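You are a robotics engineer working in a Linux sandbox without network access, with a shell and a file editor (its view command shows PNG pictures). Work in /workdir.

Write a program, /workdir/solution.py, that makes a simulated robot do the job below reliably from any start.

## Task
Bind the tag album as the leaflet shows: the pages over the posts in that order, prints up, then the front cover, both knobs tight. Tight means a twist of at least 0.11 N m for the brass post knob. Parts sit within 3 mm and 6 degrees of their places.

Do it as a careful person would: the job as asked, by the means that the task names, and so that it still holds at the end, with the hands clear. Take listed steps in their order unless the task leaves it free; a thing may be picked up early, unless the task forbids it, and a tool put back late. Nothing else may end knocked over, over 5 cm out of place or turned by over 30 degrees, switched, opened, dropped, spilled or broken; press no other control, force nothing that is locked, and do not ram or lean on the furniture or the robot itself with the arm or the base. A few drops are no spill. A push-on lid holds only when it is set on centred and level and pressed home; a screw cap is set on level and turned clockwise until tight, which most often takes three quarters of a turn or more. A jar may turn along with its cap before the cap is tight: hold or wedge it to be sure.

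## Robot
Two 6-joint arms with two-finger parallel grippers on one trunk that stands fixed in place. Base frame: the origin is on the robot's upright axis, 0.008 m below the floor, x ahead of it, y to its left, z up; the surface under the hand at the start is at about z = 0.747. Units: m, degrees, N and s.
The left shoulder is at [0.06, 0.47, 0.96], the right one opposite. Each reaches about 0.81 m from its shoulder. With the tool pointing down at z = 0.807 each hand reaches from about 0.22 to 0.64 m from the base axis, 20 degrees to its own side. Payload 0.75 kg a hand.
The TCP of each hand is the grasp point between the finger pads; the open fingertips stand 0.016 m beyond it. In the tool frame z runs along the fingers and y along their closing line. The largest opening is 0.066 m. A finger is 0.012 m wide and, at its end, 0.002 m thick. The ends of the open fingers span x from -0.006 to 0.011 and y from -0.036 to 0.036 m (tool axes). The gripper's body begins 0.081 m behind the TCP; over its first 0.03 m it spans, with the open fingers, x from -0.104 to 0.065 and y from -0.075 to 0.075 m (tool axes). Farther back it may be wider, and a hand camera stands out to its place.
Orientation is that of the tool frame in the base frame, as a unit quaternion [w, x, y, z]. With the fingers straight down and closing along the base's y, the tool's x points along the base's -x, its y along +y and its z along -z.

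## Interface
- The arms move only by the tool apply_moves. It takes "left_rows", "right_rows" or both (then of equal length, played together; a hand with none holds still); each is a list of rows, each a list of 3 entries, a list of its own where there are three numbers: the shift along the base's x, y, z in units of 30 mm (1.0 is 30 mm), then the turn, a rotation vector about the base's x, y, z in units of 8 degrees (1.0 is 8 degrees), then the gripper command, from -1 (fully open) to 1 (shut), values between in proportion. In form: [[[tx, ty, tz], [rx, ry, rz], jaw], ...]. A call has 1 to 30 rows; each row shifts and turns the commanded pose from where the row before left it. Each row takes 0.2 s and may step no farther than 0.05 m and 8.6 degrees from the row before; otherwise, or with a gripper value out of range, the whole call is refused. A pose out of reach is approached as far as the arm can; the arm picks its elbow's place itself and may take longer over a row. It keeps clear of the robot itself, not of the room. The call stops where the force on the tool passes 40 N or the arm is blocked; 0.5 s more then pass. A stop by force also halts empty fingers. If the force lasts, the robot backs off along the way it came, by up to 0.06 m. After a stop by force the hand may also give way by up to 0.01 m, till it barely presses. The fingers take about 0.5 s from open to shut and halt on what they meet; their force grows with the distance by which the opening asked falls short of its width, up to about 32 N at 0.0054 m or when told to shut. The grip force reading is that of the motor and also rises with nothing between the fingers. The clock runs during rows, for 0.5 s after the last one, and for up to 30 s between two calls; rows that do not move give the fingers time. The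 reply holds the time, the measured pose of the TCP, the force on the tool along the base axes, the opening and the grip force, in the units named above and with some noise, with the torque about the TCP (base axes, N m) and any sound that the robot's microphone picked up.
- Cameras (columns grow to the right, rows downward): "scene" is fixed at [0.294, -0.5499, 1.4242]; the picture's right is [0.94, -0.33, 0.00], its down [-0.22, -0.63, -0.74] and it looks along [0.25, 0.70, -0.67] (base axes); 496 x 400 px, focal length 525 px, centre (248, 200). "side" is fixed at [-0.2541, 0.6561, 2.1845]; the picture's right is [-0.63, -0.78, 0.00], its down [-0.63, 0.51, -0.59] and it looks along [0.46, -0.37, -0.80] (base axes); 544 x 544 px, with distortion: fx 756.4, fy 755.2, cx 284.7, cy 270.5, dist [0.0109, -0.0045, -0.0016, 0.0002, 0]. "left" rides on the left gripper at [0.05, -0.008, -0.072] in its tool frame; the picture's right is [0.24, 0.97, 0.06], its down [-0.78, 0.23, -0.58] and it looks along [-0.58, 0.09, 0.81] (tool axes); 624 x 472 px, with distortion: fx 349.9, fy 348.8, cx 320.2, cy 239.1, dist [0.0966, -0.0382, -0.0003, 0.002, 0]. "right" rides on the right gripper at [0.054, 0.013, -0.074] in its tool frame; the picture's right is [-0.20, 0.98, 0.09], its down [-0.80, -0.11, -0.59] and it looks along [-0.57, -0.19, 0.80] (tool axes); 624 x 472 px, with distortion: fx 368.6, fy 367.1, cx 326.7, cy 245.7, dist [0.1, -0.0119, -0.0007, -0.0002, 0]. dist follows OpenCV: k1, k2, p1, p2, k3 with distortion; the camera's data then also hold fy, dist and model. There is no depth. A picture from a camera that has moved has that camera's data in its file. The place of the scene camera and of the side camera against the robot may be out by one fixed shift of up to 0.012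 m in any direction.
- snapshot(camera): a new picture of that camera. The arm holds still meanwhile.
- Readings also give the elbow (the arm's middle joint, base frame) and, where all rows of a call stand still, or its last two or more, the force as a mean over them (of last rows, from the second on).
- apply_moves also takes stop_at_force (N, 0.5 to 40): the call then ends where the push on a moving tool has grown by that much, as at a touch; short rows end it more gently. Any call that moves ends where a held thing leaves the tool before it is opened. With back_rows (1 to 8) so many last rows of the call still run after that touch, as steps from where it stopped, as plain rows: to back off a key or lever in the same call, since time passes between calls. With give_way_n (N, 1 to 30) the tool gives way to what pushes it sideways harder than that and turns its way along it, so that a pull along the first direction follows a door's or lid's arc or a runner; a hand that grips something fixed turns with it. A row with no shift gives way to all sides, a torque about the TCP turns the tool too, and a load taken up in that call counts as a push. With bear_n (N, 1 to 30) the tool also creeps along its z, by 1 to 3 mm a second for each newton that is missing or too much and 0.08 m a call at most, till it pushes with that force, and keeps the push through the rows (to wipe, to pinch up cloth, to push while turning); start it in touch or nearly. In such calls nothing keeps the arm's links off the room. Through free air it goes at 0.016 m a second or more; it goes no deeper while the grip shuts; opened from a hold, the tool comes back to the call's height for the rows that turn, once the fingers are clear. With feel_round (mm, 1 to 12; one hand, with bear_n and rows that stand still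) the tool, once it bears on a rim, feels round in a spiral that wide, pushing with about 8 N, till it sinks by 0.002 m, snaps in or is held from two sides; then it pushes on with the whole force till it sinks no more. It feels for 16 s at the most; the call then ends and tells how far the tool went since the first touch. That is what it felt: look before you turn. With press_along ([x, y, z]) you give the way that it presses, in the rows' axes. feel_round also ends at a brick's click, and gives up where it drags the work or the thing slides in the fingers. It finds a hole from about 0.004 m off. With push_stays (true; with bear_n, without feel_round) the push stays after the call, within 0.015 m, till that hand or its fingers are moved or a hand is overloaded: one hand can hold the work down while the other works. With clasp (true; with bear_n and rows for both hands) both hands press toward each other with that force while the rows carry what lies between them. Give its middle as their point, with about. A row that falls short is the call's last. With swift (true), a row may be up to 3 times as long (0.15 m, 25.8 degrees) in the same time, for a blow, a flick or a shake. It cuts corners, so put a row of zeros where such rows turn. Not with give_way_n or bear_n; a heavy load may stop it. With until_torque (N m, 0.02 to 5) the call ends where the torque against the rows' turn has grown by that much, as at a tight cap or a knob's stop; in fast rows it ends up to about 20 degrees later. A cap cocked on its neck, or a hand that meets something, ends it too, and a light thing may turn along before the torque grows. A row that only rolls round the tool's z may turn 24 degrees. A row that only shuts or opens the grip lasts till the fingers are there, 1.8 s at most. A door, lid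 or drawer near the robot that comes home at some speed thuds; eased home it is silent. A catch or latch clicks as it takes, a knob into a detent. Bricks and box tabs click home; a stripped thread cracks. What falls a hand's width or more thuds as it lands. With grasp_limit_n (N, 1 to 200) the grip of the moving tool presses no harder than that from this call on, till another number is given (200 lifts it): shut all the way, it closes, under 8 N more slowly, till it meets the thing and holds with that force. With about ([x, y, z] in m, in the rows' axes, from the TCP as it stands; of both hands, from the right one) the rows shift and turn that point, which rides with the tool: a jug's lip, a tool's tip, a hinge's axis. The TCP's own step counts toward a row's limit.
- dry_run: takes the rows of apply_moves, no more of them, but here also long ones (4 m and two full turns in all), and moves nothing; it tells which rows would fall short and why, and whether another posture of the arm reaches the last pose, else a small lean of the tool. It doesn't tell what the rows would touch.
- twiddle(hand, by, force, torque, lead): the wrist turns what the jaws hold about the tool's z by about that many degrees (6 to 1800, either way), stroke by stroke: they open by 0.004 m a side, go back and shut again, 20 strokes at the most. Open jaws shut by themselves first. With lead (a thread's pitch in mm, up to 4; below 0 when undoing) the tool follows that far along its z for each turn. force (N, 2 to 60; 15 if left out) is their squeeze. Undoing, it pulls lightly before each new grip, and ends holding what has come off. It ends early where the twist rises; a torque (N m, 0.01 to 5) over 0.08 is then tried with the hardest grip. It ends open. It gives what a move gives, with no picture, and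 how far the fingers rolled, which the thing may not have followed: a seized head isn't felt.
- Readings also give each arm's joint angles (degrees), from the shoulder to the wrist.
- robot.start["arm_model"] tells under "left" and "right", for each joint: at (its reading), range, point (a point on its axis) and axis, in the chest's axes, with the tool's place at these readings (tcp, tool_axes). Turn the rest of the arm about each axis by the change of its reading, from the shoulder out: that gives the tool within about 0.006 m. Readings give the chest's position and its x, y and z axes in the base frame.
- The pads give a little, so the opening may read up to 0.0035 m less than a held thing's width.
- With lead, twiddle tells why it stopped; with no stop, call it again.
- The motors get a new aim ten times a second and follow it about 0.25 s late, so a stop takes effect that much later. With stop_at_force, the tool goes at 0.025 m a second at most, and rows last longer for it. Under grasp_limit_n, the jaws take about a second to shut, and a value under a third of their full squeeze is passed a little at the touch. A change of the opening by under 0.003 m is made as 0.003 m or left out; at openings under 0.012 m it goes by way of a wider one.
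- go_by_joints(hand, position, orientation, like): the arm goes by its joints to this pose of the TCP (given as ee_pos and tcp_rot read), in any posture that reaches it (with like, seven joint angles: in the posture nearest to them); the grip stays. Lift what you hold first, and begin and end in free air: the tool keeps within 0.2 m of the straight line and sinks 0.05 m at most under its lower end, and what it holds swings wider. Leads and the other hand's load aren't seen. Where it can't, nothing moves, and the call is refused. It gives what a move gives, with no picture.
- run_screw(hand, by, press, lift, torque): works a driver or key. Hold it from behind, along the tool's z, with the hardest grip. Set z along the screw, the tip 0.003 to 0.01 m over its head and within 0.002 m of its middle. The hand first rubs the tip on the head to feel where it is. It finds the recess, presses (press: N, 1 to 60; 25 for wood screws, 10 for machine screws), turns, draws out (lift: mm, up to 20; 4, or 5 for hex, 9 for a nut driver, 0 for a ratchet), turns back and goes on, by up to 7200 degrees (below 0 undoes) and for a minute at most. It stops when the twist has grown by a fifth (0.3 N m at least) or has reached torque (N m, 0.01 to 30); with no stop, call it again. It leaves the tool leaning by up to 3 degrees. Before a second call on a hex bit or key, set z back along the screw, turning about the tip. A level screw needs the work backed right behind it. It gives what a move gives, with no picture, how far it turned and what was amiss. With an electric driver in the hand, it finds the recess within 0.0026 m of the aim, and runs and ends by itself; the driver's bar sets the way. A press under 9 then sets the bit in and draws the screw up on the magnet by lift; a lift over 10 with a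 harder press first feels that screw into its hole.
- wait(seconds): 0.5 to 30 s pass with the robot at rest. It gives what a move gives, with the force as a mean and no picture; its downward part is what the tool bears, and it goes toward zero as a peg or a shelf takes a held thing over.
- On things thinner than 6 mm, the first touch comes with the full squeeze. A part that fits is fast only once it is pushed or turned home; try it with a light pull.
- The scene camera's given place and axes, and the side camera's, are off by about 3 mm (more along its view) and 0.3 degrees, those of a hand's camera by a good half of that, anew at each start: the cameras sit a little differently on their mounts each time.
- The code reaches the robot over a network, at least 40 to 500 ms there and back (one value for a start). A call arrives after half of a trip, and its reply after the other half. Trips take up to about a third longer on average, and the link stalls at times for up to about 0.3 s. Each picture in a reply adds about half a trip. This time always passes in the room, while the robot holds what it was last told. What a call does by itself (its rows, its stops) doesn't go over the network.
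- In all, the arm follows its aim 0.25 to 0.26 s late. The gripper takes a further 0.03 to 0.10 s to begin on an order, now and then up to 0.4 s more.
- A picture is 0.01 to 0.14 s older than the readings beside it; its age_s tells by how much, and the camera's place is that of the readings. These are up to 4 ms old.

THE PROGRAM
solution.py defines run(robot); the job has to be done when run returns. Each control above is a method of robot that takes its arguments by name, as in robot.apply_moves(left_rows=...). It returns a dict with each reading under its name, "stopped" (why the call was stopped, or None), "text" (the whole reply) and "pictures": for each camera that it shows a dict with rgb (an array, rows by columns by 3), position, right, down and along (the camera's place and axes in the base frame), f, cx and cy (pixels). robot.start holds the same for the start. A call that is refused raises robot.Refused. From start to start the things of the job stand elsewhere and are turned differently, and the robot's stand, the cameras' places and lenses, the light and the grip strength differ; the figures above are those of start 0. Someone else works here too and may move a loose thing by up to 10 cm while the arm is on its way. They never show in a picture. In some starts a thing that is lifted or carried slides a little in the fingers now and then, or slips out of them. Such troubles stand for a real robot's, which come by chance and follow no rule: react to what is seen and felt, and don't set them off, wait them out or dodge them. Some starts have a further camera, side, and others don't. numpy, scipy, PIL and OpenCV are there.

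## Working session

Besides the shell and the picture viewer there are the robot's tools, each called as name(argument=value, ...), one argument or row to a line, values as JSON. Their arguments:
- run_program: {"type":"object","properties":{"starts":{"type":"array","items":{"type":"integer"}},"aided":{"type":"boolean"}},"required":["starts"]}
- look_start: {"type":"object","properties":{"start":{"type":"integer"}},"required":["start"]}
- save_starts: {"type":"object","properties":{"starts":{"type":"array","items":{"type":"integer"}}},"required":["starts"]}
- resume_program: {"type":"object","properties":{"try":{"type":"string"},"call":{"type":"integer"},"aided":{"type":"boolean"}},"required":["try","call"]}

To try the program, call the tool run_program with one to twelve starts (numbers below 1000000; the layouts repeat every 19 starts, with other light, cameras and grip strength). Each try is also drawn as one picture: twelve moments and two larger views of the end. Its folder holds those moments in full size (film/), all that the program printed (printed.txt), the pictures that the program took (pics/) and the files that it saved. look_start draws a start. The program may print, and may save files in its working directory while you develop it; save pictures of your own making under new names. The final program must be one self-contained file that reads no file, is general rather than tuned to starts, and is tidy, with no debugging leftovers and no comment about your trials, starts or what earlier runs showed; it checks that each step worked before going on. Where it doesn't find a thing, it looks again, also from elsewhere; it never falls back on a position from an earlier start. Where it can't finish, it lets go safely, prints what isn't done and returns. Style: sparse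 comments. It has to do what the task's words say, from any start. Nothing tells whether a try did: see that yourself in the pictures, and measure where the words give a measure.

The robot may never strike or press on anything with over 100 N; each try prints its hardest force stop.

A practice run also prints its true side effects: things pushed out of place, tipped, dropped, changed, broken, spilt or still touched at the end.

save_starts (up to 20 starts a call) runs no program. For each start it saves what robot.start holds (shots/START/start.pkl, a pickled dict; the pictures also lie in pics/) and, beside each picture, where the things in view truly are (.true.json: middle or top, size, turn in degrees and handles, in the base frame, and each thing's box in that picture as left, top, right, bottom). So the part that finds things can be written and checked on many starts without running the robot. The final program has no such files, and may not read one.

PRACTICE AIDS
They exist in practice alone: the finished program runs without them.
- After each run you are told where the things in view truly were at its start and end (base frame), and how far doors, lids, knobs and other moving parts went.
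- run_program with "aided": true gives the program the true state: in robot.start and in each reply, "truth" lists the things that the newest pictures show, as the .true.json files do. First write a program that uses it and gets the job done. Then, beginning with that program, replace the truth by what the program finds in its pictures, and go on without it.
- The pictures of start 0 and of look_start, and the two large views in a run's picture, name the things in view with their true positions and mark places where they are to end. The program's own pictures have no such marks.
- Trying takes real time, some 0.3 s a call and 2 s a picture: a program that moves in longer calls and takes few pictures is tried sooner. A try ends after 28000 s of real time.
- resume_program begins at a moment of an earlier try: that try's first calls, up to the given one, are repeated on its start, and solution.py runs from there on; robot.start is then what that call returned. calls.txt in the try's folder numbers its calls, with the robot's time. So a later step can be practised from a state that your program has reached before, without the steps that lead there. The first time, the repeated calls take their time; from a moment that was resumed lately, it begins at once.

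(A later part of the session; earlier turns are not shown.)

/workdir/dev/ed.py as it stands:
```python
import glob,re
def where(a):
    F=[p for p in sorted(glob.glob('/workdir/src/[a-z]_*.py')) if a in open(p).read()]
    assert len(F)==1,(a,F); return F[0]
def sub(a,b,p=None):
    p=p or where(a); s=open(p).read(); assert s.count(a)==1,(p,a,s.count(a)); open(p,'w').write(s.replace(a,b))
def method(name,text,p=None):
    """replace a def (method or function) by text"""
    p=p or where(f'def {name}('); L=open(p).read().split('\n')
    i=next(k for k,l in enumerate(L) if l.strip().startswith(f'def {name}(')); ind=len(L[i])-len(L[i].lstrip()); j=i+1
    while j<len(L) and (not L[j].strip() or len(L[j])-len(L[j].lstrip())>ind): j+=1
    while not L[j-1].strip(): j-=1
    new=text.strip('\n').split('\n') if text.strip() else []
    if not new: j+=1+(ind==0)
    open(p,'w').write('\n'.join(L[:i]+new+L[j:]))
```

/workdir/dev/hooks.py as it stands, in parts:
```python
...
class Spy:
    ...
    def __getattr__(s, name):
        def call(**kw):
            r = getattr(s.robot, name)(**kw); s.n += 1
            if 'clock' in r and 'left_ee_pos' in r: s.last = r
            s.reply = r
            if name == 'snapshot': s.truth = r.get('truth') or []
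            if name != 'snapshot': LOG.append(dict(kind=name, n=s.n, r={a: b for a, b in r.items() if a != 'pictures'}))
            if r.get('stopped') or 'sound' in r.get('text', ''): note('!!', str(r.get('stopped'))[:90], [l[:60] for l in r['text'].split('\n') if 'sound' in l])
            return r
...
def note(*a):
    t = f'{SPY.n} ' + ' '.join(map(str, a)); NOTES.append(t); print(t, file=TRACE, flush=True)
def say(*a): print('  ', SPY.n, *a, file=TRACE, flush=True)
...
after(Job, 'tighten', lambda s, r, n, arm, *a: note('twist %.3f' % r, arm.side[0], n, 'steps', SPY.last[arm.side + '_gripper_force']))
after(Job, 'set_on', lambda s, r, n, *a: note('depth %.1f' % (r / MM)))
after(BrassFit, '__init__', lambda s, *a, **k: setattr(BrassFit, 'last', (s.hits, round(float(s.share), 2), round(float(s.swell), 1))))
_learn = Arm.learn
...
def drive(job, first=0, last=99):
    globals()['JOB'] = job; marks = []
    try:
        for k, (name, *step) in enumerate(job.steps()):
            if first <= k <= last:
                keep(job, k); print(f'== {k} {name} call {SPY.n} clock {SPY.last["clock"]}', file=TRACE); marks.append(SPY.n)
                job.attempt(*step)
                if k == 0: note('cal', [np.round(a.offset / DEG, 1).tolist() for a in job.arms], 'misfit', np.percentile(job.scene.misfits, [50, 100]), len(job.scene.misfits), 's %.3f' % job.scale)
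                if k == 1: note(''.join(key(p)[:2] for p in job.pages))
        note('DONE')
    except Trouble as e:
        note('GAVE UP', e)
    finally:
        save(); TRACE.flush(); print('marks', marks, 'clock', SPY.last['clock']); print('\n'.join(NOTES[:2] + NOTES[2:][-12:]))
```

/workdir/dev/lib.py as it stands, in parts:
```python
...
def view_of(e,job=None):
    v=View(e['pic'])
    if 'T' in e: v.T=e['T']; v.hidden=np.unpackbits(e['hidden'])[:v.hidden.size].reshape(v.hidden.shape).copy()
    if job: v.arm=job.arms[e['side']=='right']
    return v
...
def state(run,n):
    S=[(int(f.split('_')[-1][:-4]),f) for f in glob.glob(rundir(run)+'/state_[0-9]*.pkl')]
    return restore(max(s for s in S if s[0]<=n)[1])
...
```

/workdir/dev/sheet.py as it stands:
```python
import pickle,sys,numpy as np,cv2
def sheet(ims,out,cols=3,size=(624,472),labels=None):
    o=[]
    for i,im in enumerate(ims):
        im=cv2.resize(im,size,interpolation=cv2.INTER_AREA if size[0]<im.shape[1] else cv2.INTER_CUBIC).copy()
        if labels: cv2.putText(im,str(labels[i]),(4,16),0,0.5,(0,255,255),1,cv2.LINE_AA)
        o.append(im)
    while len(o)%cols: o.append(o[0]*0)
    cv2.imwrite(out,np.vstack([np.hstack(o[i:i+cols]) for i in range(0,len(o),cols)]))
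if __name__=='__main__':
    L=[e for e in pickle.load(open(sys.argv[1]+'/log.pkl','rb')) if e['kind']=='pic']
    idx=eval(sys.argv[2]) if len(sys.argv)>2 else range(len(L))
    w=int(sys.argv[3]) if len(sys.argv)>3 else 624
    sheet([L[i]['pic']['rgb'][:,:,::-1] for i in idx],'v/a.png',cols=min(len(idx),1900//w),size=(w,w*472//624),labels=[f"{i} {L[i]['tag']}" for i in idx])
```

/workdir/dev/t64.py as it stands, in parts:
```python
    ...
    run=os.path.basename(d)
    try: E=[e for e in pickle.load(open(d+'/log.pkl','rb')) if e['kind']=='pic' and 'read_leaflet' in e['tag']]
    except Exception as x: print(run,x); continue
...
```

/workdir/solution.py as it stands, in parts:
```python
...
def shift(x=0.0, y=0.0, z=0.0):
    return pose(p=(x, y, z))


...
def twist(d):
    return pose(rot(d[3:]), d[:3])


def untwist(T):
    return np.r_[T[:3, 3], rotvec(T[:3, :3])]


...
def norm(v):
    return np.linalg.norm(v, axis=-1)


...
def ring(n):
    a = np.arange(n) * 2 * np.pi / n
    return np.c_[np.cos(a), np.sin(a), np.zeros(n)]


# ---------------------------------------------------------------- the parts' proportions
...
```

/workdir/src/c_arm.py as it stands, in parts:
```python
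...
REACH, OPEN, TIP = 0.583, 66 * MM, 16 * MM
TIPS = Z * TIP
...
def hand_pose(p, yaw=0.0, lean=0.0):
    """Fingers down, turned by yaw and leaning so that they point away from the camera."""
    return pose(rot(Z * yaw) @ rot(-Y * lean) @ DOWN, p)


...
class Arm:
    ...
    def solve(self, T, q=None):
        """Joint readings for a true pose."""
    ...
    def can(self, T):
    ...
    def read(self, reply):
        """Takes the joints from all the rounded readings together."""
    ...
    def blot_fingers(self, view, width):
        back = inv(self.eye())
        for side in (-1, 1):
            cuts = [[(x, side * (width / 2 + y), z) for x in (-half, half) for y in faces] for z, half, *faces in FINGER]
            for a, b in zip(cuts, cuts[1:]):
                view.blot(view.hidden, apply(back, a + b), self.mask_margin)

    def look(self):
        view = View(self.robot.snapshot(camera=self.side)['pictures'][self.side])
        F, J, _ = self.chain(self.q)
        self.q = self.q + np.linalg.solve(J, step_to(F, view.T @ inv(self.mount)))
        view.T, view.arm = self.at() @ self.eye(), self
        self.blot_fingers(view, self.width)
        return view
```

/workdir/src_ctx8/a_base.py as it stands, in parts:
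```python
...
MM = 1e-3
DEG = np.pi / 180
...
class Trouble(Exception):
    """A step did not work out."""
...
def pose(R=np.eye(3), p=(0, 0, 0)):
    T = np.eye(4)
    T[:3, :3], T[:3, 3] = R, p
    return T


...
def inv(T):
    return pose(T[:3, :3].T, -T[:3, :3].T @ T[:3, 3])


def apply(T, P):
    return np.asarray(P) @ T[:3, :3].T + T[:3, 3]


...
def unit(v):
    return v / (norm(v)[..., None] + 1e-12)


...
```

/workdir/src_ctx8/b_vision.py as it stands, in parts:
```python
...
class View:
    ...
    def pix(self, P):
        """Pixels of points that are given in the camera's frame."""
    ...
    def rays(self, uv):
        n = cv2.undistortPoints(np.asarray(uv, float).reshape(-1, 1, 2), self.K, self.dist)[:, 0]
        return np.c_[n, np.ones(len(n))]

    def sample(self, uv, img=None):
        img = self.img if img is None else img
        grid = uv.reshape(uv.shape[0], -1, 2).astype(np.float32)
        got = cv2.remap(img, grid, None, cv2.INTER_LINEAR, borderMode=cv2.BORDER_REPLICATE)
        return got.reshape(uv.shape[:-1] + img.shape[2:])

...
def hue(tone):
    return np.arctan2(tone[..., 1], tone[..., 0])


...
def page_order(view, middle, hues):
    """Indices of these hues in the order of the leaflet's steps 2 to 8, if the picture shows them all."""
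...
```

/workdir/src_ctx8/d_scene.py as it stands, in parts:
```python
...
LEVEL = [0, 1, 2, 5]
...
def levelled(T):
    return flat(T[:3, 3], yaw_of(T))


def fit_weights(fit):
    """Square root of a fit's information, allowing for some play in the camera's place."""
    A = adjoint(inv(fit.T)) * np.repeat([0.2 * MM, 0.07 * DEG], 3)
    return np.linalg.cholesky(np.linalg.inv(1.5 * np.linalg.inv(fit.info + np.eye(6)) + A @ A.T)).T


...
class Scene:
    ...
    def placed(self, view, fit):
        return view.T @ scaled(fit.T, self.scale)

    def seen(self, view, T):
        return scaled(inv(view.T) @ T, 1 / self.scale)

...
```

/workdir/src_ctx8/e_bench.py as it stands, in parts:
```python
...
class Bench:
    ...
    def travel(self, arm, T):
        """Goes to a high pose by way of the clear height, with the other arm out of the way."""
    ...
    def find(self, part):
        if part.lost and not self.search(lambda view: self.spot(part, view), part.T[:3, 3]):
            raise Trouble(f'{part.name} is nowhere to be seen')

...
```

```bash
cd /workdir && cat > dev/t66.py <<'E'
exec(open('/workdir/dev/lib.py').read())
G=dict(pickle.load(open('dev/leaf3d.pkl','rb')))
jobs={r:state(r,34) for r in G}
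def old(arm,place,middle,ry,level):
    angles=np.array([0,45*DEG])
    for _ in range(3):
        eye=hand_pose(place,*angles)@arm.eye()
        for sign,ray in ((1,unit(middle-eye[:3,3])),(-1,unit(eye[:3,:3]@[0,ry,1]))):
            angles+=sign*np.array([np.arctan2(ray[1],ray[0]),np.arcsin(ray[2])])
    return hand_pose(place,*angles)
def new(arm,place,middle,ry,level):
    T=hand_pose(place,0,45*DEG)
    for _ in range(2):
        ray=unit(middle-(T@arm.eye())[:3,3])
        R=Rotation.align_vectors([ray,np.cross(Z,ray)],[unit(np.array([0,ry,1])),X])[0].as_matrix()
        T=pose(R@arm.eye()[:3,:3].T,place)
    return T
def room(arm,T,P,opening):
    v=arm.lens; v.hidden[:]=0; arm.blot_fingers(v,opening)
    free=cv2.distanceTransform(np.pad(1-v.hidden[1:-1,1:-1],1),cv2.DIST_L2,3)
    C=apply(inv(T@arm.eye()),P)
    return (v.sample(v.pix(C),free)*C[:,2]/v.f).min()/MM
for name,f,mid,ry,opening,places in [('old',old,(0.82,0.155),lambda a:-0.38,OPEN,((0.34,0.32),(0.42,0.25))),
   ('old2',old,(0.815,0.147),lambda a:-0.36,OPEN,((0.30,0.32),(0.34,0.22))),
   ('new',new,(0.815,0.147),lambda a:-0.38,OPEN,((0.30,0.32),(0.34,0.22))),
   ('newshut',new,(0.815,0.147),lambda a:-0.38,0.014,((0.30,0.32),(0.34,0.22))),
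   ('newshutmid',new,(0.815,0.147),None,0.014,((0.30,0.32),(0.34,0.22))),
   ('oldshutmid',old,(0.815,0.147),None,0.014,((0.30,0.32),(0.34,0.22))),
   ('oldmid',old,(0.815,0.147),None,OPEN,((0.30,0.32),(0.34,0.22))),
   ]:
    out=[];Q=[]
    for r,P in G.items():
        job=jobs[r]; row=[]
        for x,h in places:
            middle=np.array([mid[0],job.album.T[1,3]-0.02*(name!='old'),job.table+mid[1]]); arm=job.arms[int(middle[1]<0)]
            tip=apply(inv(arm.eye()),TIPS)
            y=ry(arm) if ry else (tip[1]/tip[2]-arm.lens.K[1,2]/arm.lens.f)/2
            T=f(arm,[x,arm.sign*max(abs(middle[1]),0.1),job.table+h],middle,y,1)
            row.append(room(arm,T,P,opening))
            try: Q.append(arm.solve(T)/DEG)
            except Trouble: Q.append(np.full(6,999))
        out.append(row)
    out=np.array(out); print(name,'\n',out.T.round(0)); Q=np.array(Q); print('  q',Q.min(0),Q.max(0))
E
sed -n 75,125p src/b_vision.py; python3 dev/t66.py
```

```text
# ---------------------------------------------------------------- pictures

def slack(across, up, tilt, turn):
    """How far a fit may stray from its guess, in mm and degrees."""
    return np.array([across * MM, across * MM, up * MM, tilt * DEG, tilt * DEG, turn * DEG])


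FREE = slack(20, 20, 15, 15)


class View:
    def __init__(self, pic):
        self.rgb = np.ascontiguousarray(pic['rgb'])
        self.img = cv2.GaussianBlur(self.rgb.astype(np.float32), (0, 0), 0.6)
        self.size = np.array(self.rgb.shape[1::-1])
        self.f = np.array([pic['f'], pic.get('fy', pic['f'])])
        self.c = np.array([pic['cx'], pic['cy']]) - 0.5
        self.dist = np.array(pic.get('dist', np.zeros(5)), float)
        self.K = np.array([[self.f[0], 0, self.c[0]], [0, self.f[1], self.c[1]], [0, 0, 1]])
        axes = Rotation.from_matrix(np.c_[pic['right'], pic['down'], pic['along']]).as_matrix()
        self.T = pose(axes, pic['position'])
        self.hidden = np.zeros(self.rgb.shape[:2], np.uint8)
        r, g, b = cv2.split(self.img + 3)
        self.brass = np.maximum(1 - b / np.minimum((r + g) / 2, 1.35 * np.minimum(r, g)), 0.1)

    def pix(self, P):
        """Pixels of points that are given in the camera's frame."""
        n = np.clip(P[..., :2] / np.maximum(P[..., 2:], 1e-4), -20, 20)
        x, y = n[..., 0], n[..., 1]
        r = np.minimum(x * x + y * y, 1.6)
        k1, k2, p1, p2, k3 = self.dist
        bend = np.stack([2 * p1 * x * y + p2 * (r + 2 * x * x), p1 * (r + 2 * y * y) + 2 * p2 * x * y], -1)
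        return (n * (1 + r * (k1 + r * (k2 + r * k3)))[..., None] + bend) * self.f + self.c

    def rays(self, uv):
        n = cv2.undistortPoints(np.asarray(uv, float).reshape(-1, 1, 2), self.K, self.dist)[:, 0]
        return np.c_[n, np.ones(len(n))]

    def sample(self, uv, img=None):
        img = self.img if img is None else img
        grid = uv.reshape(uv.shape[0], -1, 2).astype(np.float32)
        got = cv2.remap(img, grid, None, cv2.INTER_LINEAR, borderMode=cv2.BORDER_REPLICATE)
        return got.reshape(uv.shape[:-1] + img.shape[2:])

    def shows(self, uv, hidden=None):
        inside = np.all((uv > 3) & (uv < self.size - 4), -1)
        ij = np.clip(np.rint(uv), 0, self.size - 1).astype(int)
        return inside & ((self.hidden if hidden is None else hidden)[ij[..., 1], ij[..., 0]] == 0)

    def blot(self, mask, P, margin):
        hull = cv2.convexHull(np.rint(self.pix(P)).astype(np.int32))Traceback (most recent call last):
  File "/workdir/dev/t66.py", line 39, in <module>
    row.append(room(arm,T,P,opening))
               ~~~~^^^^^^^^^^^^^^^^^
  File "/workdir/dev/t66.py", line 22, in room
    return (v.sample(v.pix(C),free)*C[:,2]/v.f).min()/MM
            ~~~~~~~~~~~~~~~~~~~~~~~~~~~~~~^~~~
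ValueError: operands could not be broadcast together with shapes (7,) (2,) 
```

```bash
cd /workdir && sed -i 's#/v.f)#/v.f[0])#; s#arm.lens.f)#arm.lens.f[1])#' dev/t66.py && python3 dev/t66.py
```

```text
old 
 [[13. 54. 45. 41. 23. 23. 50. 36. 35. 19. 22. 39. 46. 66. 23. 71. 89.  0. 96. 46. 18. 29.]
 [ 0. 26. 17. 23.  1.  8. 23. 15. 15.  2.  3.  9. 28. 46.  9. 53. 62.  0. 58. 37.  2. 22.]]
  q [ 57.47  -0.7  101.28 -97.51  35.73  79.46] [ 75.01  19.46 113.7  -53.19  65.79 124.6 ]
old2 
 [[ 51.  63.  37.  65.  67.  59.  74.  58.  57.  30.  58.  62.  82.  91.  85.  73. 111.   9. 107.  19.  39.  45.]
 [ 36.  66.  23.  53.  49.  47.  51.  43.  40.  17.  42.  36.  69.  82.  67.  62.  96.   0.  86.  13.  27.  28.]]
  q [  70.68   -3.83  102.09 -101.11   46.95   82.78] [ 80.45  18.76 123.91 -52.31  68.07 135.73]
new 
 [[ 52.  41.  31.  68.  59.  47.  82.  67.  82.  31.  58.  69.  56.  71. 103.  75. 119.  45. 120.  52.  66.  76.]
 [ 51.  35.  28.  63.  42.  45.  67.  56.  75.  33.  54.  62.  43.  69.  87.  61. 110.  42. 102.  50.  61.  66.]]
  q [ 71.39  -2.16  98.09 -98.09  50.04  74.03] [ 81.28  20.85 121.7  -52.26  73.74 119.93]
newshut 
 [[ 52.  77.   0.  68.  71.  47.  67.  36.  80.  31.  58. 102.  56.  67.  46.  61. 119.  45.  69.  32.  66.  36.]
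 [ 51.  72.   0.  63.  65.  45.  59.  32.  71.  33.  54.  93.  43.  62.  45.  54. 110.  42.  62.  30.  61.  30.]]
  q [ 71.39  -2.16  98.09 -98.09  50.04  74.03] [ 81.28  20.85 121.7  -52.26  73.74 119.93]
newshutmid 
 [[ 54.  83.  30.  66.  59.  49.  79.  46.  63.  68.  59. 107.  66.  65.  81.  78. 117.  77.  89.  73.  56.  62.]
 [ 47.  78.  25.  59.  53.  47.  69.  41.  56.  60.  53.  98.  49.  60.  78.  69. 104.  73.  80.  62.  49.  54.]]
  q [  72.32   -2.12   99.15 -101.04   50.57   74.57] [ 81.26  20.1  122.31 -53.98  73.78 119.1 ]
oldshutmid 
 [[ 60.  73.   8.  60.  68.  77.  43.  33.  61.  78.  68.  39.  61.  55.  83.  82. 112.  52.  99.  54.  51.  69.]
 [ 54.  49.   0.  55.  50.  72.  24.  21.  47.  69.  53.  17.  58.  48.  59.  75.  92.  36.  87.  38.  44.  64.]]
  q [  71.79   -3.54  102.6  -106.57   49.04   88.94] [ 80.9   18.35 124.45 -54.9   68.31 136.12]
oldmid 
 [[ 82.  73.   8.  69.  68.  88.  43.  33.  65.  88.  71.  39.  91.  94.  83.  93. 112.  52. 103.  54.  58.  77.]
 [ 65.  49.   0.  57.  50.  72.  24.  21.  47.  69.  53.  17.  71.  80.  59.  87.  92.  36.  87.  38.  44.  59.]]
  q [  71.79   -3.54  102.6  -106.57   49.04   88.94] [ 80.9   18.35 124.45 -54.9   68.31 136.12]
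```

```bash
cd /workdir && python3 - <<'E'
exec(open('/workdir/dev/ed.py').read())
method('read_leaflet','''
    def gazing(self, arm, eye, target):
        """The hand pose whose camera, level at this place, has the target in the strip beyond the fingertips."""
        strip = arm.lens.rays([arm.lens.c[0], arm.lens.pix(apply(inv(arm.eye()), TIPS))[1] / 2])[0]
        ray = unit(target - eye)
        return pose(Rotation.align_vectors([ray, np.cross(Z, ray)], [unit(strip), X])[0].as_matrix(), eye) @ inv(arm.eye())

    def read_leaflet(self):
        """Sorts the pages as two pictures of the leaflet behind the parts show them."""
        self.find(self.album)
        orders, stands = [], ((0.24, 0.28), (0.28, 0.21))
        for up, aside, (x, height) in itertools.product((0, -0.04, 0.04), (0, -0.1, 0.1, -0.2, 0.2), stands):
            middle = np.array([0.82, self.album.T[1, 3] + aside, self.table + 0.15 + up])
            arm = self.arms[int(middle[1] < 0)]
            T = self.gazing(arm, [x, arm.sign * min(max(abs(middle[1]), 0.1), 0.2), self.table + height], middle)
            if arm.can(T):
                self.travel(arm, T)
                order = page_order(arm.look(), middle, np.array([hue(p.tint) for p in self.pages]))
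                if order and order in orders:
                    self.pages = [self.pages[k] for k in order]
                    return
                orders.append(order)
        raise Trouble('the leaflet cannot be read')
''')
E
cat > dev/t67.py <<'E'
exec(open('/workdir/dev/lib.py').read())
G=dict(pickle.load(open('dev/leaf3d.pkl','rb')))
def room(arm,T,P,opening):
    v=arm.lens; v.hidden[:]=0; arm.blot_fingers(v,opening)
    free=cv2.distanceTransform(np.pad(1-v.hidden[1:-1,1:-1],1),cv2.DIST_L2,3)
    C=apply(inv(T@arm.eye()),P)
    return (v.sample(v.pix(C),free)*C[:,2]/v.f[0]).min()/MM
for r,P in G.items():
    job=state(r,34); row=[];Q=[]
    for up,aside,(x,height) in itertools.product((0,),(0,-.1,.1,-.2,.2),((0.24,0.28),(0.28,0.21))):
        middle=np.array([0.82,job.album.T[1,3]+aside,job.table+0.15+up]); arm=job.arms[int(middle[1]<0)]
        T=job.gazing(arm,[x,arm.sign*min(max(abs(middle[1]),0.1),0.2),job.table+height],middle)
        row.append('%3.0f%s'%(room(arm,T,P,OPEN),' ' if arm.can(T) else '!')); Q.append(arm.solve(T)/DEG)
    print(r,*row,np.round(Q[0]),np.round(apply(T,arm.wrist),2))
print(arm.range.T/DEG)
E
python3 dev/t67.py
```

```text
034_start13  56   43   78   62    0    0   18   15    1    0  [ 76.   7. 106. -69.  62.  85.] [0.18 0.19 1.05]
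034_start15  38   41   67   56   42   41    0    0    0    0  [ 74.   6. 109. -68.  54.  91.] [0.19 0.21 1.05]
035_start1004  59   48    0    0   60   53    0    0   59   55  [ 76.   8. 105. -68.  65.  84.] [0.19 0.16 1.05]
035_start1005  68   60   35   27   22   21   36   27   12    0  [ 74.   7. 108. -65.  60.  92.] [0.18 0.15 1.04]
035_start1006  23   11   62   51    9    7   37   37    9    0  [ 77.  10. 103. -70.  65.  81.] [0.19 0.18 1.04]
035_start1007  76   67   20    8   16    8    2    0   17   13  [ 75.   8. 105. -70.  66.  88.] [0.18 0.19 1.05]
036_start1008  89   80   22   19   39   28   22    5   41   30  [ 75.   8. 107. -68.  62.  84.] [0.18 0.21 1.05]
036_start1009  69   62   22   11   24   19    0    0   25    0  [ 74.   8. 105. -61.  66.  81.] [0.19 0.14 1.06]
036_start1011  85   76   22   13   37   36   19    0   39   38  [ 76.   6. 107. -68.  59.  88.] [0.18 0.17 1.04]
036_start1012  22   17   88   72   18   14   20   20   17    0  [ 74.   4. 108. -66.  54.  89.] [0.19 0.21 1.06]
040_start1010  46   37   80   71   48   38   38   28    0    0  [ 73.   4. 109. -67.  60.  91.] [0.18 0.21 1.05]
040_start1013  74   73   38    0   54   46    0    0   42   25  [ 78.   7. 107. -75.  63.  91.] [0.18 0.16 1.05]
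040_start1014  71   59   22   19   19   14    0    0   21   14  [ 78.  10. 106. -73.  69.  93.] [0.17 0.18 1.03]
040_start1015  67   60   21   21    3    3    0    0    6    5  [ 74.   7. 106. -65.  60.  84.] [0.19 0.2  1.05]
041_start1017  33   29   65   54    0    1   54   39    2    3  [ 74.   5. 108. -65.  57.  90.] [0.19 0.21 1.05]
041_start1018  61   52   51   36   51   49    0    0   57   49  [ 75.   7. 105. -66.  62.  88.] [0.18 0.19 1.06]
041_start1019 107   96  117  104    0    0   72   58    0    0  [ 73.   7. 108. -70.  59.  92.] [0.18 0.14 1.04]
041_start1021  74   56   13   10   20   19   12    5    6    0  [ 75.  11. 103. -66.  67.  86.] [0.18 0.17 1.04]
041_start1024  99   88   73   63   73   70   63   58   73   51  [ 76.   7. 109. -71.  62.  98.] [0.18 0.14 1.04]
041_start1028  70   62   66   57   21   21   36   21   20   15  [ 73.   6. 108. -66.  57.  89.] [0.17 0.12 1.03]
041_start1030  77   72    9    5   17   18    0    0   22   20  [ 76.   9. 103. -66.  65.  87.] [0.18 0.15 1.04]
041_start1031  42   36   80   70   39   30   24   19   37   28  [ 76.   6. 109. -71.  58.  96.] [0.18 0.2  1.05]
[[-175. -104.    2. -175. -105. -175.]
 [ 175.   70.  178.  175.  126.  175.]]
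```

```bash
cd /workdir && python3 - <<'E'
exec(open('/workdir/dev/ed.py').read())
sub("strip = arm.lens.rays([arm.lens.c[0], arm.lens.pix(apply(inv(arm.eye()), TIPS))[1] / 2])[0]","strip = arm.lens.rays(arm.lens.pix(apply(inv(arm.eye()), TIPS)) * [1, 0.45])[0]")
sub("((0.24, 0.28), (0.28, 0.21))","((0.25, 0.32), (0.29, 0.26))")
E
sed -i 's/((0.24,0.28),(0.28,0.21))/((0.25,0.32),(0.29,0.26))/' dev/t67.py; python3 dev/t67.py
```

```text
034_start13  57   42   65   48   11    8   31   10   14    0  [ 74.   5. 100. -62.  63.  74.] [0.2  0.19 1.11]
034_start15  52   51   56   46   56   29    9    6    0    0  [ 72.   4. 102. -60.  56.  79.] [0.21 0.21 1.1 ]
035_start1004  67   58    0    0   71   62    0    0   73   68  [ 74.   6.  99. -62.  65.  73.] [0.2  0.16 1.11]
035_start1005  49   41   60   47   35   31   47   42   34    0  [ 72.   4. 102. -59.  58.  81.] [0.2  0.15 1.1 ]
035_start1006  23   14   69   60   21   16   44   43    0    0  [ 75.   9.  97. -64.  68.  71.] [0.2  0.18 1.1 ]
035_start1007  62   53   21    9   21   18   13    0   30    0  [ 73.   7.  98. -63.  69.  77.] [0.2  0.18 1.11]
036_start1008  71   61   35   30   42   37   35    2   44   22  [ 73.   6. 101. -61.  62.  73.] [0.2 0.2 1.1]
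036_start1009  54   46   40   26   34   25    9    6   20    0  [ 71.   6.  99. -55.  66.  70.] [0.21 0.14 1.11]
036_start1011  69   60   34   23   48   45   18    0   52   47  [ 73.   4. 101. -61.  60.  76.] [0.19 0.17 1.1 ]
036_start1012  35   27   74   60   32   23   35    9   31    0  [ 71.   2. 102. -57.  54.  77.] [0.21 0.21 1.11]
040_start1010  56   44   64   55   58   45   44    2    0    0  [ 71.   2. 103. -59.  61.  79.] [0.2  0.21 1.11]
040_start1013  88   84   54    4   40   31    0    0   31   20  [ 76.   4. 102. -69.  62.  80.] [0.2  0.16 1.11]
040_start1014  49   16   33   15   45   35    0    0   36   29  [ 76.   7. 102. -68.  66.  82.] [0.19 0.19 1.09]
040_start1015  47   39   32   29   14   11    8    0   17   14  [ 71.   5. 100. -58.  60.  72.] [0.21 0.2  1.11]
041_start1017  19   14   70   57    5    5   63   19   10    9  [ 71.   3. 102. -57.  57.  77.] [0.2  0.21 1.11]
041_start1018  74   63   42   26   63   59    0    0   71   65  [ 73.   5.  99. -60.  63.  78.] [0.2  0.19 1.11]
041_start1019  88   77   96   84    0    0   79   51    0    0  [ 71.   5. 102. -63.  62.  81.] [0.2  0.14 1.1 ]
041_start1021  55   41   34   26   34   29   32   22    0    0  [ 73.   9.  96. -60.  70.  76.] [0.2  0.17 1.1 ]
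041_start1024  78   67   89   77   91   84   77   70   91   51  [ 74.   4. 104. -66.  60.  87.] [0.19 0.14 1.1 ]
041_start1028  57   47   48   39   36   32   24    0   35   28  [ 71.   5. 101. -57.  61.  78.] [0.18 0.12 1.09]
041_start1030  65   56   24   15   29   27    0    0   32   29  [ 74.   7.  97. -60.  66.  77.] [0.2  0.16 1.1 ]
041_start1031  55   46   65   55   52   40   33   31   51   31  [ 74.   3. 103. -64.  58.  84.] [0.19 0.2  1.1 ]
[[-175. -104.    2. -175. -105. -175.]
 [ 175.   70.  178.  175.  126.  175.]]
```

```bash
cd /workdir && sed -i 's/\* \[1, 0.45\])\[0\]/* [1, 0.5])[0]/' src/e_bench.py && python3 - <<'E'
exec(open('/workdir/dev/lib.py').read())
L=pickle.load(open('dev/leaf.pkl','rb'))
run,E,table,A,hues,names=[l for l in L if '1031' in l[0]][0]
job=state(run,34); v=view_of(E[1],job); middle=np.array([0.82,A[1,3]-0.04,table+0.13])
grain, up = 0.4 * MM, np.array([0.59, 0, 0.81])
rows, columns = np.mgrid[-450:480, -580:580] * grain
uv = v.pix(apply(inv(v.T), middle - columns[..., None] * Y - rows[..., None] * up))
im=cv2.remap(v.rgb,uv.astype(np.float32),None,cv2.INTER_CUBIC)
cv2.imwrite('v/a.png',im[...,::-1])
E
```

```text
(no output)
```

View /workdir/v/a.png

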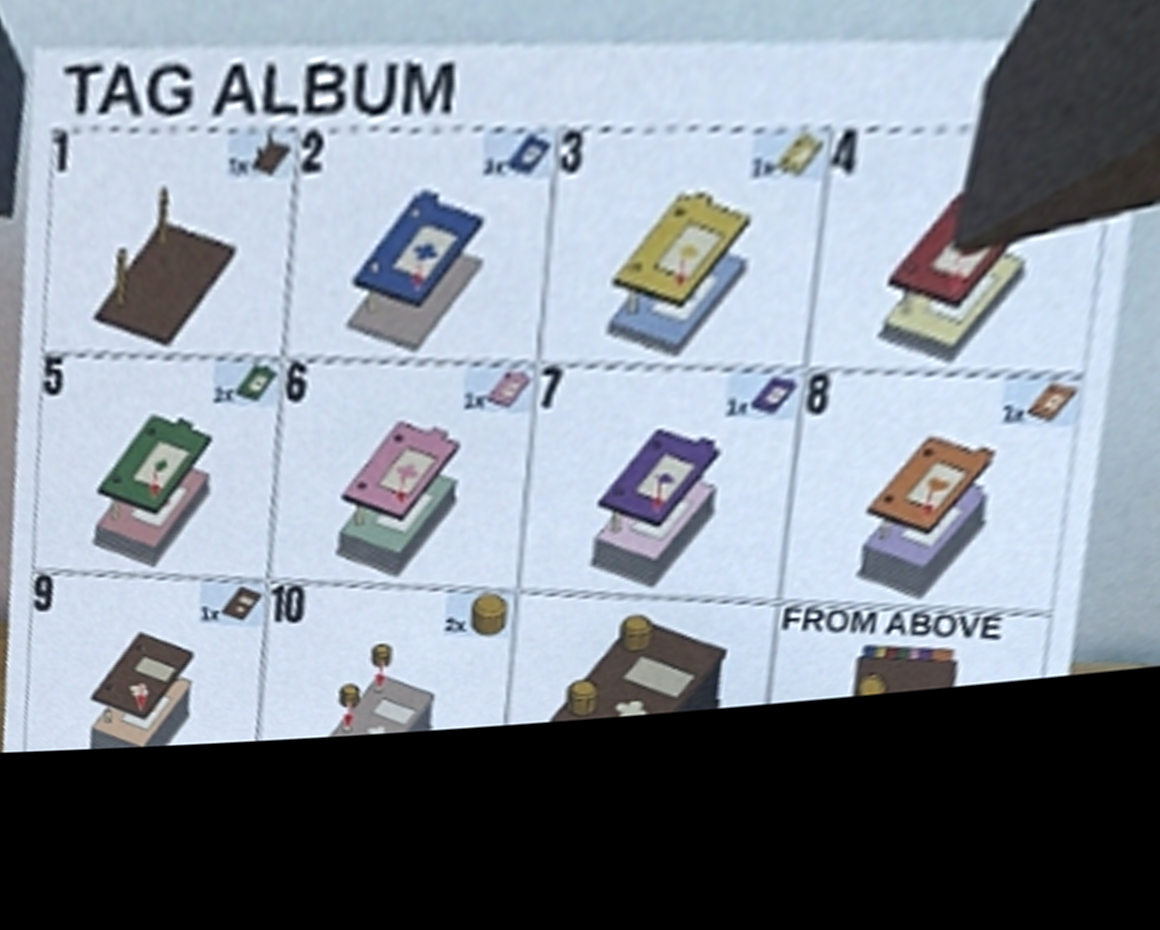

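```bash
cd /workdir && sed -n 125,366p src/b_vision.py; cat src/d_scene.py
```

```text
        hull = cv2.convexHull(np.rint(self.pix(P)).astype(np.int32))
        cv2.fillConvexPoly(mask, hull, 1)
        cv2.polylines(mask, [hull], True, 1, 2 * int(margin) + 1)


def tint(rgb):
    """Two colour ratios that shade leaves alone, and the log brightness."""
    L = np.log(np.asarray(rgb, np.float32) + 8)
    return np.stack([L[..., 0] - L[..., 1], (L[..., 0] + L[..., 1]) / 2 - L[..., 2], L.mean(-1)], -1)


def hue(tone):
    return np.arctan2(tone[..., 1], tone[..., 0])


def likeness(rgb, colour):
    a, b = tint(rgb), tint(colour)
    spread = 0.08 + 0.15 * norm(b[..., :2])
    d = (norm(a[..., :2] - b[..., :2]) / spread) ** 2 + ((a[..., 2] - b[..., 2]) / 0.3) ** 2
    return 1 / (1 + d * d / 4)


def peak(values, at):
    """Sub-sample places of the row maxima next to the given indices."""
    rows = np.arange(len(values))
    at = np.clip(at, 1, values.shape[1] - 2)
    for _ in range(2):
        step = np.argmax([values[rows, at], values[rows, at - 1], values[rows, at + 1]], 0)
        at = np.clip(at + np.array([0, -1, 1])[step], 1, values.shape[1] - 2)
    a, b, c = values[rows, at - 1], values[rows, at], values[rows, at + 1]
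    return at + np.clip((a - c) / np.minimum(2 * (a - 2 * b + c), -1e-9), -0.5, 0.5)


def seek_edges(view, uv, normal, reach, colour):
    """How far along each normal the colour ends, and how clearly."""
    step = max(0.5, reach / 12)
    t = np.arange(-int(reach / step) - 5, int(reach / step) + 6) * step
    line = uv[:, None] + t[:, None] * normal[:, None]
    side = normal[:, None, ::-1] * [1.3, -1.3]
    profile = (view.sample(line - side) + view.sample(line) + view.sample(line + side)) / 3
    slope = norm(gaussian_filter1d(profile, 1.2, axis=1, order=1)) / (np.mean(colour) + 20)
    like = likeness(profile, colour)
    inner, outer = np.roll(like, 4, 1), np.roll(like, -4, 1)
    score = slope / (slope + 0.06) * (0.03 + inner) * (1.25 - outer) * view.shows(line)
    score[:, :5] = score[:, -5:] = 0
    at = np.argmax(score / (1 + (t / reach) ** 2), 1)
    return t[0] + peak(slope, at) * step, score[np.arange(len(at)), at]


def edge_rows(view, T, P, N, along):
    """Pixels, picture normals and pose derivatives of edge points."""
    C = apply(T, P)
    uv = view.pix(C)
    D = np.stack([(view.pix(C + T[:3, k] * 1e-5) - uv) / 1e-5 for k in range(3)], -1)
    normal = unit(np.einsum('nij,nj->ni', D, along))[:, ::-1] * [1, -1]
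    G = np.einsum('ni,nij->nj', normal, D)
    sign = np.sign(np.sum(G * N, 1))[:, None]
    return uv, normal * sign, np.c_[G, np.cross(P, G)] * sign


class Fit:
    """A flat part's pose in a camera's frame, fitted to its edges."""

    def __init__(self, view, shape, T, reaches=(14, 8, 5, 3, 2.5), posts=0.0, loose=FREE):
        self.shape, self.T, self.good, self.share, self.count = shape, T, False, 0.0, 0
        self.white = self.tint = None
        prior = np.diag(1 / loose ** 2)
        for reach in reaches:
            eye = inv(self.T)[:3, 3]
            hidden = view.hidden
            if posts:
                hidden = hidden.copy()
                for P in post_bodies(0, posts):
                    view.blot(hidden, apply(self.T, P), 3)
            face = view.pix(apply(self.T, shape.face))
            face = face[view.shows(face, hidden)]
            if eye[2] < 8 * MM or len(face) < 6:
                return
            self.colour = np.median(view.sample(face), 0)
            P, N = shape.P.copy(), shape.N
            walled = (shape.kind != PRINT) & (np.sum((eye - P) * N, 1) > 0)
            trust = np.where(walled & (shape.layered | (shape.kind == BORE)), 0.3, 1.0)
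            if not shape.layered:
                P[walled & (shape.kind == RIM), 2] = -shape.thick
            uv, normal, J = edge_rows(view, self.T, P, N, np.cross(Z, N))
            seen = view.shows(uv, hidden)
            if reach > 6:
                seen &= shape.kind != BORE
            if seen.sum() < 25:
                return
            J, kind = J[seen], shape.kind[seen]
            gap, clear = seek_edges(view, uv[seen], normal[seen], reach, self.colour)
            weight = trust[seen] * np.minimum(clear / 0.25, 1)
            back, d = untwist(inv(self.T) @ T), np.zeros(6)
            for width in (1, 0.6, 0.35, 0.25):
                w = weight / (1 + ((gap - J @ d) / (reach * width)) ** 2) ** 2 * (2.5 / reach) ** 2
                self.info = J.T @ (J * w[:, None])
                d = np.linalg.solve(self.info + prior, J.T @ (w * gap) + prior @ back)
            self.T = self.T @ twist(d)
        hit = (np.abs(gap - J @ d) < 1.2) & (clear > 0.08)
        self.count, self.share, self.shown = int(hit.sum()), hit.mean(), seen.mean()
        shares = [hit[kind == k].mean() for k in (RIM, PRINT) if np.sum(kind == k) > 12]
        self.good = self.count >= 40 and self.share > 0.6 and min(shares, default=0) > 0.45
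        if shape.label is not None:
            white = view.pix(apply(self.T, shape.white))
            white = white[view.shows(white, hidden)]
            if len(white) > 5:
                self.white = np.median(view.sample(white), 0)
                self.tint = tint(self.colour * 200 / (self.white + 1)) - tint([200, 200, 200])
                self.good &= norm(self.tint[:2]) > 0.11 if shape.layered else self.tint[2] < -0.2


def quads(channel, least):
    """Four-cornered bright patches of a one-channel picture, at many thresholds."""
    found = []
    low, high = np.percentile(channel, [3, 99.9])
    for level in np.linspace(low, high, 26)[1:-1]:
        contours, tree = cv2.findContours((channel > level).astype(np.uint8), cv2.RETR_CCOMP, cv2.CHAIN_APPROX_SIMPLE)
        for contour, links in zip(contours, tree[0] if contours else ()):
            if links[3] >= 0 or len(contour) < 4:
                continue
            area = cv2.contourArea(contour)
            if not least < area < channel.size / 4:
                continue
            hull = cv2.convexHull(contour)
            if len(hull) < 4 or area < 0.75 * cv2.contourArea(hull):
                continue
            quad = cv2.approxPolyN(hull.astype(np.float32), 4).reshape(-1, 2)
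            if len(quad) == 4 and cv2.contourArea(hull) > 0.88 * cv2.contourArea(quad):
                if cv2.contourArea(quad, True) > 0:
                    quad = quad[::-1]
                if all(norm(quad[:, None] - other).min(1).max() > 2 + 0.04 * area ** 0.5 for other in found):
                    found.append(quad.astype(float))
    return found


def quad_poses(view, quad, corners):
    rays = view.rays(quad)[:, :2]
    for k in range(4):
        n, turns, places, errors = cv2.solvePnPGeneric(corners, np.roll(rays, k, 0), np.eye(3), None,
                                                       flags=cv2.SOLVEPNP_IPPE)
        for turn, place, error in zip(turns, places, np.ravel(errors)):
            if error * view.f[0] < 1.5 + 0.01 * norm(quad[0] - quad[2]):
                yield pose(rot(turn.ravel()), place.ravel())


def find_prints(view, most_tilt=35 * DEG):
    """Every page or front cover whose label is in full view."""
    fits = []
    for quad in quads(np.sqrt(view.img.min(2)), 150):
        if not view.shows(quad.mean(0)):
            continue
        for shape in (PAGE, FRONT):
            for T in quad_poses(view, quad, shape.label):
                if tilt_of(view.T @ T) > most_tilt or norm(T[:3, 3]) > 0.45:
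                    continue
                face = view.pix(apply(T, shape.face))
                face = face[view.shows(face)]
                if len(face) < 15:
                    continue
                colours = view.sample(face)
                colour = np.median(colours, 0)
                white = np.median(view.sample(view.pix(apply(T, shape.white))), 0)
                if likeness(colours, colour).mean() > 0.55 and np.min(colour / (white + 1)) < 0.88:
                    fits.append(Fit(view, shape, T, (7, 5, 3, 2.5)))
    kept = []
    for fit in sorted((f for f in fits if f.good and f.white is not None), key=lambda f: -f.share):
        if all(norm(unit(fit.T[:3, 3]) - unit(k.T[:3, 3])) * k.T[2, 3] > 20 * MM for k in kept):
            kept.append(fit)
    return kept


def silhouette(view, T, body):
    """Evenly spaced points on a convex body's outline, with their outward and tangent directions."""
    uv = view.pix(apply(T, body))
    hull = cv2.convexHull(uv.astype(np.float32), returnPoints=False).ravel()
    loop = np.r_[hull, hull[0]]
    run = np.r_[0, np.cumsum(norm(np.diff(uv[loop], axis=0)))]
    at = np.linspace(0, run[-1], 48, endpoint=False)
    P = np.stack([np.interp(at, run, column) for column in body[loop].T], 1)
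    return P, P - body.mean(0), np.roll(P, -1, 0) - np.roll(P, 1, 0)


class BrassFit:
    """The pose of brass bodies in the base frame, fitted to their outlines in one or more views."""

    def __init__(self, views, bodies, T, loose, reaches=(12, 8, 5, 3, 3), above=-np.inf):
        self.T, self.above = T, above
        prior = np.diag(1 / np.r_[loose, 0.5] ** 2)
        for reach in reaches:
            rows = [self.edges(view, body, reach) for view in views for body in bodies]
            J, gap, drop, seen = (np.concatenate(column) for column in zip(*rows))
            back, d = np.r_[untwist(inv(self.T) @ T), 0], np.zeros(7)
            for width in (1, 0.6, 0.35, 0.3):
                w = seen * np.clip(drop / 0.25, 0, 1) ** 2 / (1 + ((gap - J @ d) / (reach * width)) ** 2) ** 2 / reach
                d = np.linalg.solve(J.T @ (J * w[:, None]) + prior, J.T @ (w * gap) + prior @ back)
            self.T = self.T @ twist(d[:6])
        hit = seen & (np.abs(gap - J @ d) < 1.3) & (drop > 0.07)
        hits, shown = (x.reshape(len(views), len(bodies), -1).sum((0, 2)) for x in (hit, seen))
        self.hits, self.share, self.swell = hits, hits.sum() / max(shown.sum(), 1), d[6]
        self.good = hits.min() >= 12 and self.share > 0.4 and abs(self.swell) < 2.5

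    def edges(self, view, body, reach):
        T = inv(view.T) @ self.T
        P, N, along = silhouette(view, T, body)
        uv, normal, J = edge_rows(view, T, P, N, along)
        t = np.arange(-reach - 2, reach + 2.1, 0.5)
        line = uv[:, None] + t[:, None] * normal[:, None]
        brass = view.sample(line, view.brass)
        drop = -7 * gaussian_filter1d(brass, 1.5, axis=1, order=1) * view.shows(line)
        drop *= np.clip(np.roll(brass, 4, 1) * 5 - 1.6, 0.2, 1)
        at = np.argmax(drop / (1 + (t / reach) ** 2), 1)
        seen = view.shows(uv) & (apply(T, body)[:, 2].min() > 0.01) & (P[:, 2] > self.above)
        return np.c_[J, np.ones(len(J))], t[0] + peak(drop, at) * 0.5, drop[np.arange(len(at)), at], seen


def brass_spots(view):
    """Rays, in the base frame, to the middles of small brass-coloured patches, with the patches' sizes."""
    spots = []
    for level in (0.8, 0.72, 0.64, 0.56, 0.48, 0.4):
        _, _, stats, middles = cv2.connectedComponentsWithStats(((view.brass > level) & (view.hidden == 0)).astype(np.uint8))
        for area, uv in zip(stats[1:, cv2.CC_STAT_AREA], middles[1:]):
            if 20 < area < 5000:
                spots = [s for s in spots if norm(s[0] - uv) > 4] + [(uv, area)]
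    spots.sort(key=lambda s: -s[1])
    return [(view.T[:3, :3] @ view.rays(uv)[0], area / view.f[0] ** 2) for uv, area in spots[:40]]


def brass_share(view, P):
    """How much of the patch that these points span is brass-coloured."""
    mask = np.zeros_like(view.hidden)
    view.blot(mask, apply(inv(view.T), P), 0)
    return np.sum((view.brass > 0.5) & (mask > view.hidden)) / max(mask.sum(), 1)


def knob_at(middle, axis):
    """The pose of a knob's middle when it rests with its top about along this axis."""
    quarters = round(np.arctan2(norm(axis[:2]), axis[2]) / (90 * DEG))
    return pose(rot(Z * np.arctan2(axis[1], axis[0]) * (quarters == 1)) @ rot(Y * quarters * 90 * DEG), middle)


def fit_knob(view, middle, scale, axis):


# ---------------------------------------------------------------- the parts' places and the calibration

LEVEL = [0, 1, 2, 5]
FIRST_LOOK = shift(0.54, -0.28, 0.76)


def adjoint(T):
    A = np.zeros((6, 6))
    A[:3, :3] = A[3:, 3:] = T[:3, :3]
    A[:3, 3:] = np.cross(T[:3, 3], T[:3, :3].T).T
    return A


def scaled(T, factor):
    return pose(T[:3, :3], T[:3, 3] * factor)


def levelled(T):
    return flat(T[:3, 3], yaw_of(T))


def fit_weights(fit):
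    """Square root of a fit's information, allowing for some play in the camera's place."""
    A = adjoint(inv(fit.T)) * np.repeat([0.2 * MM, 0.07 * DEG], 3)
    return np.linalg.cholesky(np.linalg.inv(1.5 * np.linalg.inv(fit.info + np.eye(6)) + A @ A.T)).T


class Part:
    def __init__(self, shape, T, name=None):
        self.shape, self.T, self.name, self.lost = shape, FIRST_LOOK if T is None else T, name, T is None
        self.tints, self.sights, self.snags = [], [], []

    @property
    def tint(self):
        return np.median(self.tints, 0)

    def unlike(self, tone):
        """How far a tint is from the part's; the hue of a pale colour counts for less."""
        own = self.tint
        return np.hypot(np.sqrt(norm(own[:2]) * norm(tone[:2])) * wrap(hue(tone) - hue(own)), 0.3 * (own[2] - tone[2]))


class Scene:
    def __init__(self, arms):
        self.arms, self.scale, self.parts, self.sightings = arms, 1.0, [], []

    def placed(self, view, fit):
        return view.T @ scaled(fit.T, self.scale)

    def seen(self, view, T):
        return scaled(inv(view.T) @ T, 1 / self.scale)

    def resting(self, view, fit, z=None):
        """The level pose, at height z if that is known, that suits a fit best."""
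        T = self.placed(view, fit)
        level = flat(np.r_[T[:2, 3], T[2, 3] if z is None else z], yaw_of(T))
        free, L, d = LEVEL if z is None else [0, 1, 5], fit_weights(fit), np.zeros(6)
        d[free] = np.linalg.lstsq(L[:, free], L @ untwist(inv(level) @ T), rcond=None)[0]
        return level @ twist(d)

    def note(self, arm, view, fits):
        """Adds the parts in a picture to the calibration."""
        for fit in fits:
            T = self.placed(view, fit)
            if fit.share < 0.75 or tilt_of(T) > 12 * DEG:
                continue
            same = [p for p in self.parts if p.shape is fit.shape and (p.shape is FRONT or p.unlike(fit.tint) < 0.17)
                    and norm(p.T[:2, 3] - T[:2, 3]) < 0.06 and abs(wrap(yaw_of(p.T) - yaw_of(T))) < 15 * DEG]
            if not same:
                same = [Part(fit.shape, levelled(T))]
                self.parts += same
            same[0].tints.append(fit.tint)
            self.sightings.append((arm, arm.q, same[0], fit.T, fit_weights(fit)))
        self.adjust()

    def adjust(self):
        """Fits joint offsets, camera mounts, the parts' scale and their places to all sightings."""
        spread = np.r_[np.array([1, 0.7, 0.7, 3, 2, 2]) * DEG, np.full(3, 2 * MM), np.full(3, 0.2 * DEG)]
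        spread = np.r_[spread, spread, 0.05, np.ones(4 * len(self.parts))]
        for width in (100, 30, 10, 5, 4):
            H = np.diag(1 / spread ** 2)
            now = [np.r_[arm.offset, arm.mount_error] for arm in self.arms]
            g = -H @ np.r_[now[0], now[1], self.scale - 1, np.zeros(4 * len(self.parts))]
            self.misfits = []
            for arm, q, part, T, L in self.sightings:
                F, J, P = arm.chain(q + arm.offset)
                camera = F @ arm.eye()
                a, k = 12 * self.arms.index(arm), 25 + 4 * self.parts.index(part)
                A = np.zeros((6, len(g)))
                A[:, a:a + 6] = adjoint(inv(part.T)) @ np.vstack([np.cross(P, J[3:].T).T, J[3:]])
                A[:, a + 6:a + 12] = adjoint(inv(part.T) @ camera)
                A[:3, 24] = T[:3, :3].T @ T[:3, 3]
                A[LEVEL, range(k, k + 4)] = -1
                miss, A = L @ untwist(inv(camera @ scaled(T, self.scale)) @ part.T), L @ A
                weight = 1 / (1 + miss @ miss / width ** 2)
                H += weight * A.T @ A
                g += weight * A.T @ miss
                self.misfits.append(norm(miss))
            d = np.linalg.solve(H, g)
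            for arm, step in zip(self.arms, d[:24].reshape(2, 12)):
                arm.offset, arm.mount_error = arm.offset + step[:6], arm.mount_error + step[6:]
            self.scale += d[24]
            for part, step in zip(self.parts, d[25:].reshape(-1, 4)):
                part.T = part.T @ flat(step[:3], step[3])
        self.doubt = np.sqrt(np.diag(np.linalg.inv(H)))[:24].reshape(2, 12)
```

```bash
cd /workdir && python3 - <<'E'
exec(open('/workdir/dev/ed.py').read())
sub("            self.misfits = []\n","")
sub("                self.misfits.append(norm(miss))\n","")
sub("        self.doubt = np.sqrt(np.diag(np.linalg.inv(H)))[:24].reshape(2, 12)\n","")
sub("self.count, self.share, self.shown = int(hit.sum()), hit.mean(), seen.mean()","self.share = hit.mean()")
sub("self.good = self.count >= 40 and","self.good = hit.sum() >= 40 and")
sub("self.shape, self.T, self.good, self.share, self.count = shape, T, False, 0.0, 0","self.shape, self.T, self.good, self.share = shape, T, False, 0.0")
sub('''        self.hits, self.share, self.swell = hits, hits.sum() / max(shown.sum(), 1), d[6]
        self.good = hits.min() >= 12 and self.share > 0.4 and abs(self.swell) < 2.5
''','''        self.hits, self.share = hits, hits.sum() / max(shown.sum(), 1)
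        self.good = hits.min() >= 12 and self.share > 0.4 and abs(d[6]) < 2.5
''')
sub('''    """The pose of brass bodies in the base frame, fitted to their outlines in one or more views."""''','''    """The pose of brass bodies in the base frame, fitted to their outlines along with a swell for the blur."""''')
method('resting','''
    def resting(self, view, fit):
        """The level pose that suits a fit best."""
        T, L, d = self.placed(view, fit), fit_weights(fit), np.zeros(6)
        d[LEVEL] = np.linalg.lstsq(L[:, LEVEL], L @ untwist(inv(levelled(T)) @ T), rcond=None)[0]
        return levelled(T) @ twist(d)
''','/workdir/src/d_scene.py')
sub("FIRST_LOOK = shift(0.54, -0.28, 0.76)","SEARCH_START = shift(0.55, -0.3, 0.75)")
sub("FIRST_LOOK if","SEARCH_START if")
sub("np.sin(a), np.zeros(n)]\n\n","np.sin(a), np.zeros(n)]\n\n")
E
python3 - <<'E'
import re
p='/workdir/dev/hooks.py'; s=open(p).read()
s=s.replace(" 'misfit', np.percentile(job.scene.misfits, [50, 100]), len(job.scene.misfits),","").replace(", round(float(s.swell), 1)","")
s=s.replace("note('cal', [np.round(a.offset / DEG, 1).tolist() for a in job.arms],","note(")
s=s.replace("note('depth %.1f' % (r / MM))","say('depth %.1f' % (r / MM))")
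s=s.replace("print('marks', marks, 'clock', SPY.last['clock']); ","")
s=s.replace("note('!!', str","say('!!', str")
open(p,'w').write(s)
E
dev/build.sh; python3 - <<'E'
import re,collections
s=open('/workdir/solution.py').read()
w=collections.Counter(re.findall(r'[A-Za-z_]\w*',s))
import ast
t=ast.parse(s)
for n in ast.walk(t):
    if isinstance(n,(ast.FunctionDef,ast.ClassDef)) and w[n.name]<2: print('unused def',n.name)
    if isinstance(n,ast.Name) and isinstance(n.ctx,ast.Store) and w[n.id]<2: print('unused',n.id,n.lineno)
loads=collections.Counter(n.attr for n in ast.walk(t) if isinstance(n,ast.Attribute) and isinstance(n.ctx,ast.Load))
print({n.attr for n in ast.walk(t) if isinstance(n,ast.Attribute) and isinstance(n.ctx,ast.Store) and not loads[n.attr]})
for f in ast.walk(t):
    if isinstance(f,ast.FunctionDef):
        st={n.id for n in ast.walk(f) if isinstance(n,ast.Name) and isinstance(n.ctx,ast.Store)}|{a.arg for a in f.args.args}
        ld={n.id for n in ast.walk(f) if isinstance(n,ast.Name) and isinstance(n.ctx,ast.Load)}
        if st-ld-{'_','self'}: print(f.name,st-ld-{'_','self'})
print(w['Halted'],[ (i+1,len(l)) for i,l in enumerate(s.split('\n')) if len(l)>120])
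E
```

```text
1833 solution.py
set()
quad_poses {'n'}
goals {'arm'}
2 [(438, 125), (472, 124), (498, 122), (679, 132), (817, 121), (1068, 121), (1101, 123), (1128, 122), (1206, 122), (1272, 127), (1571, 126), (1773, 126)]
```

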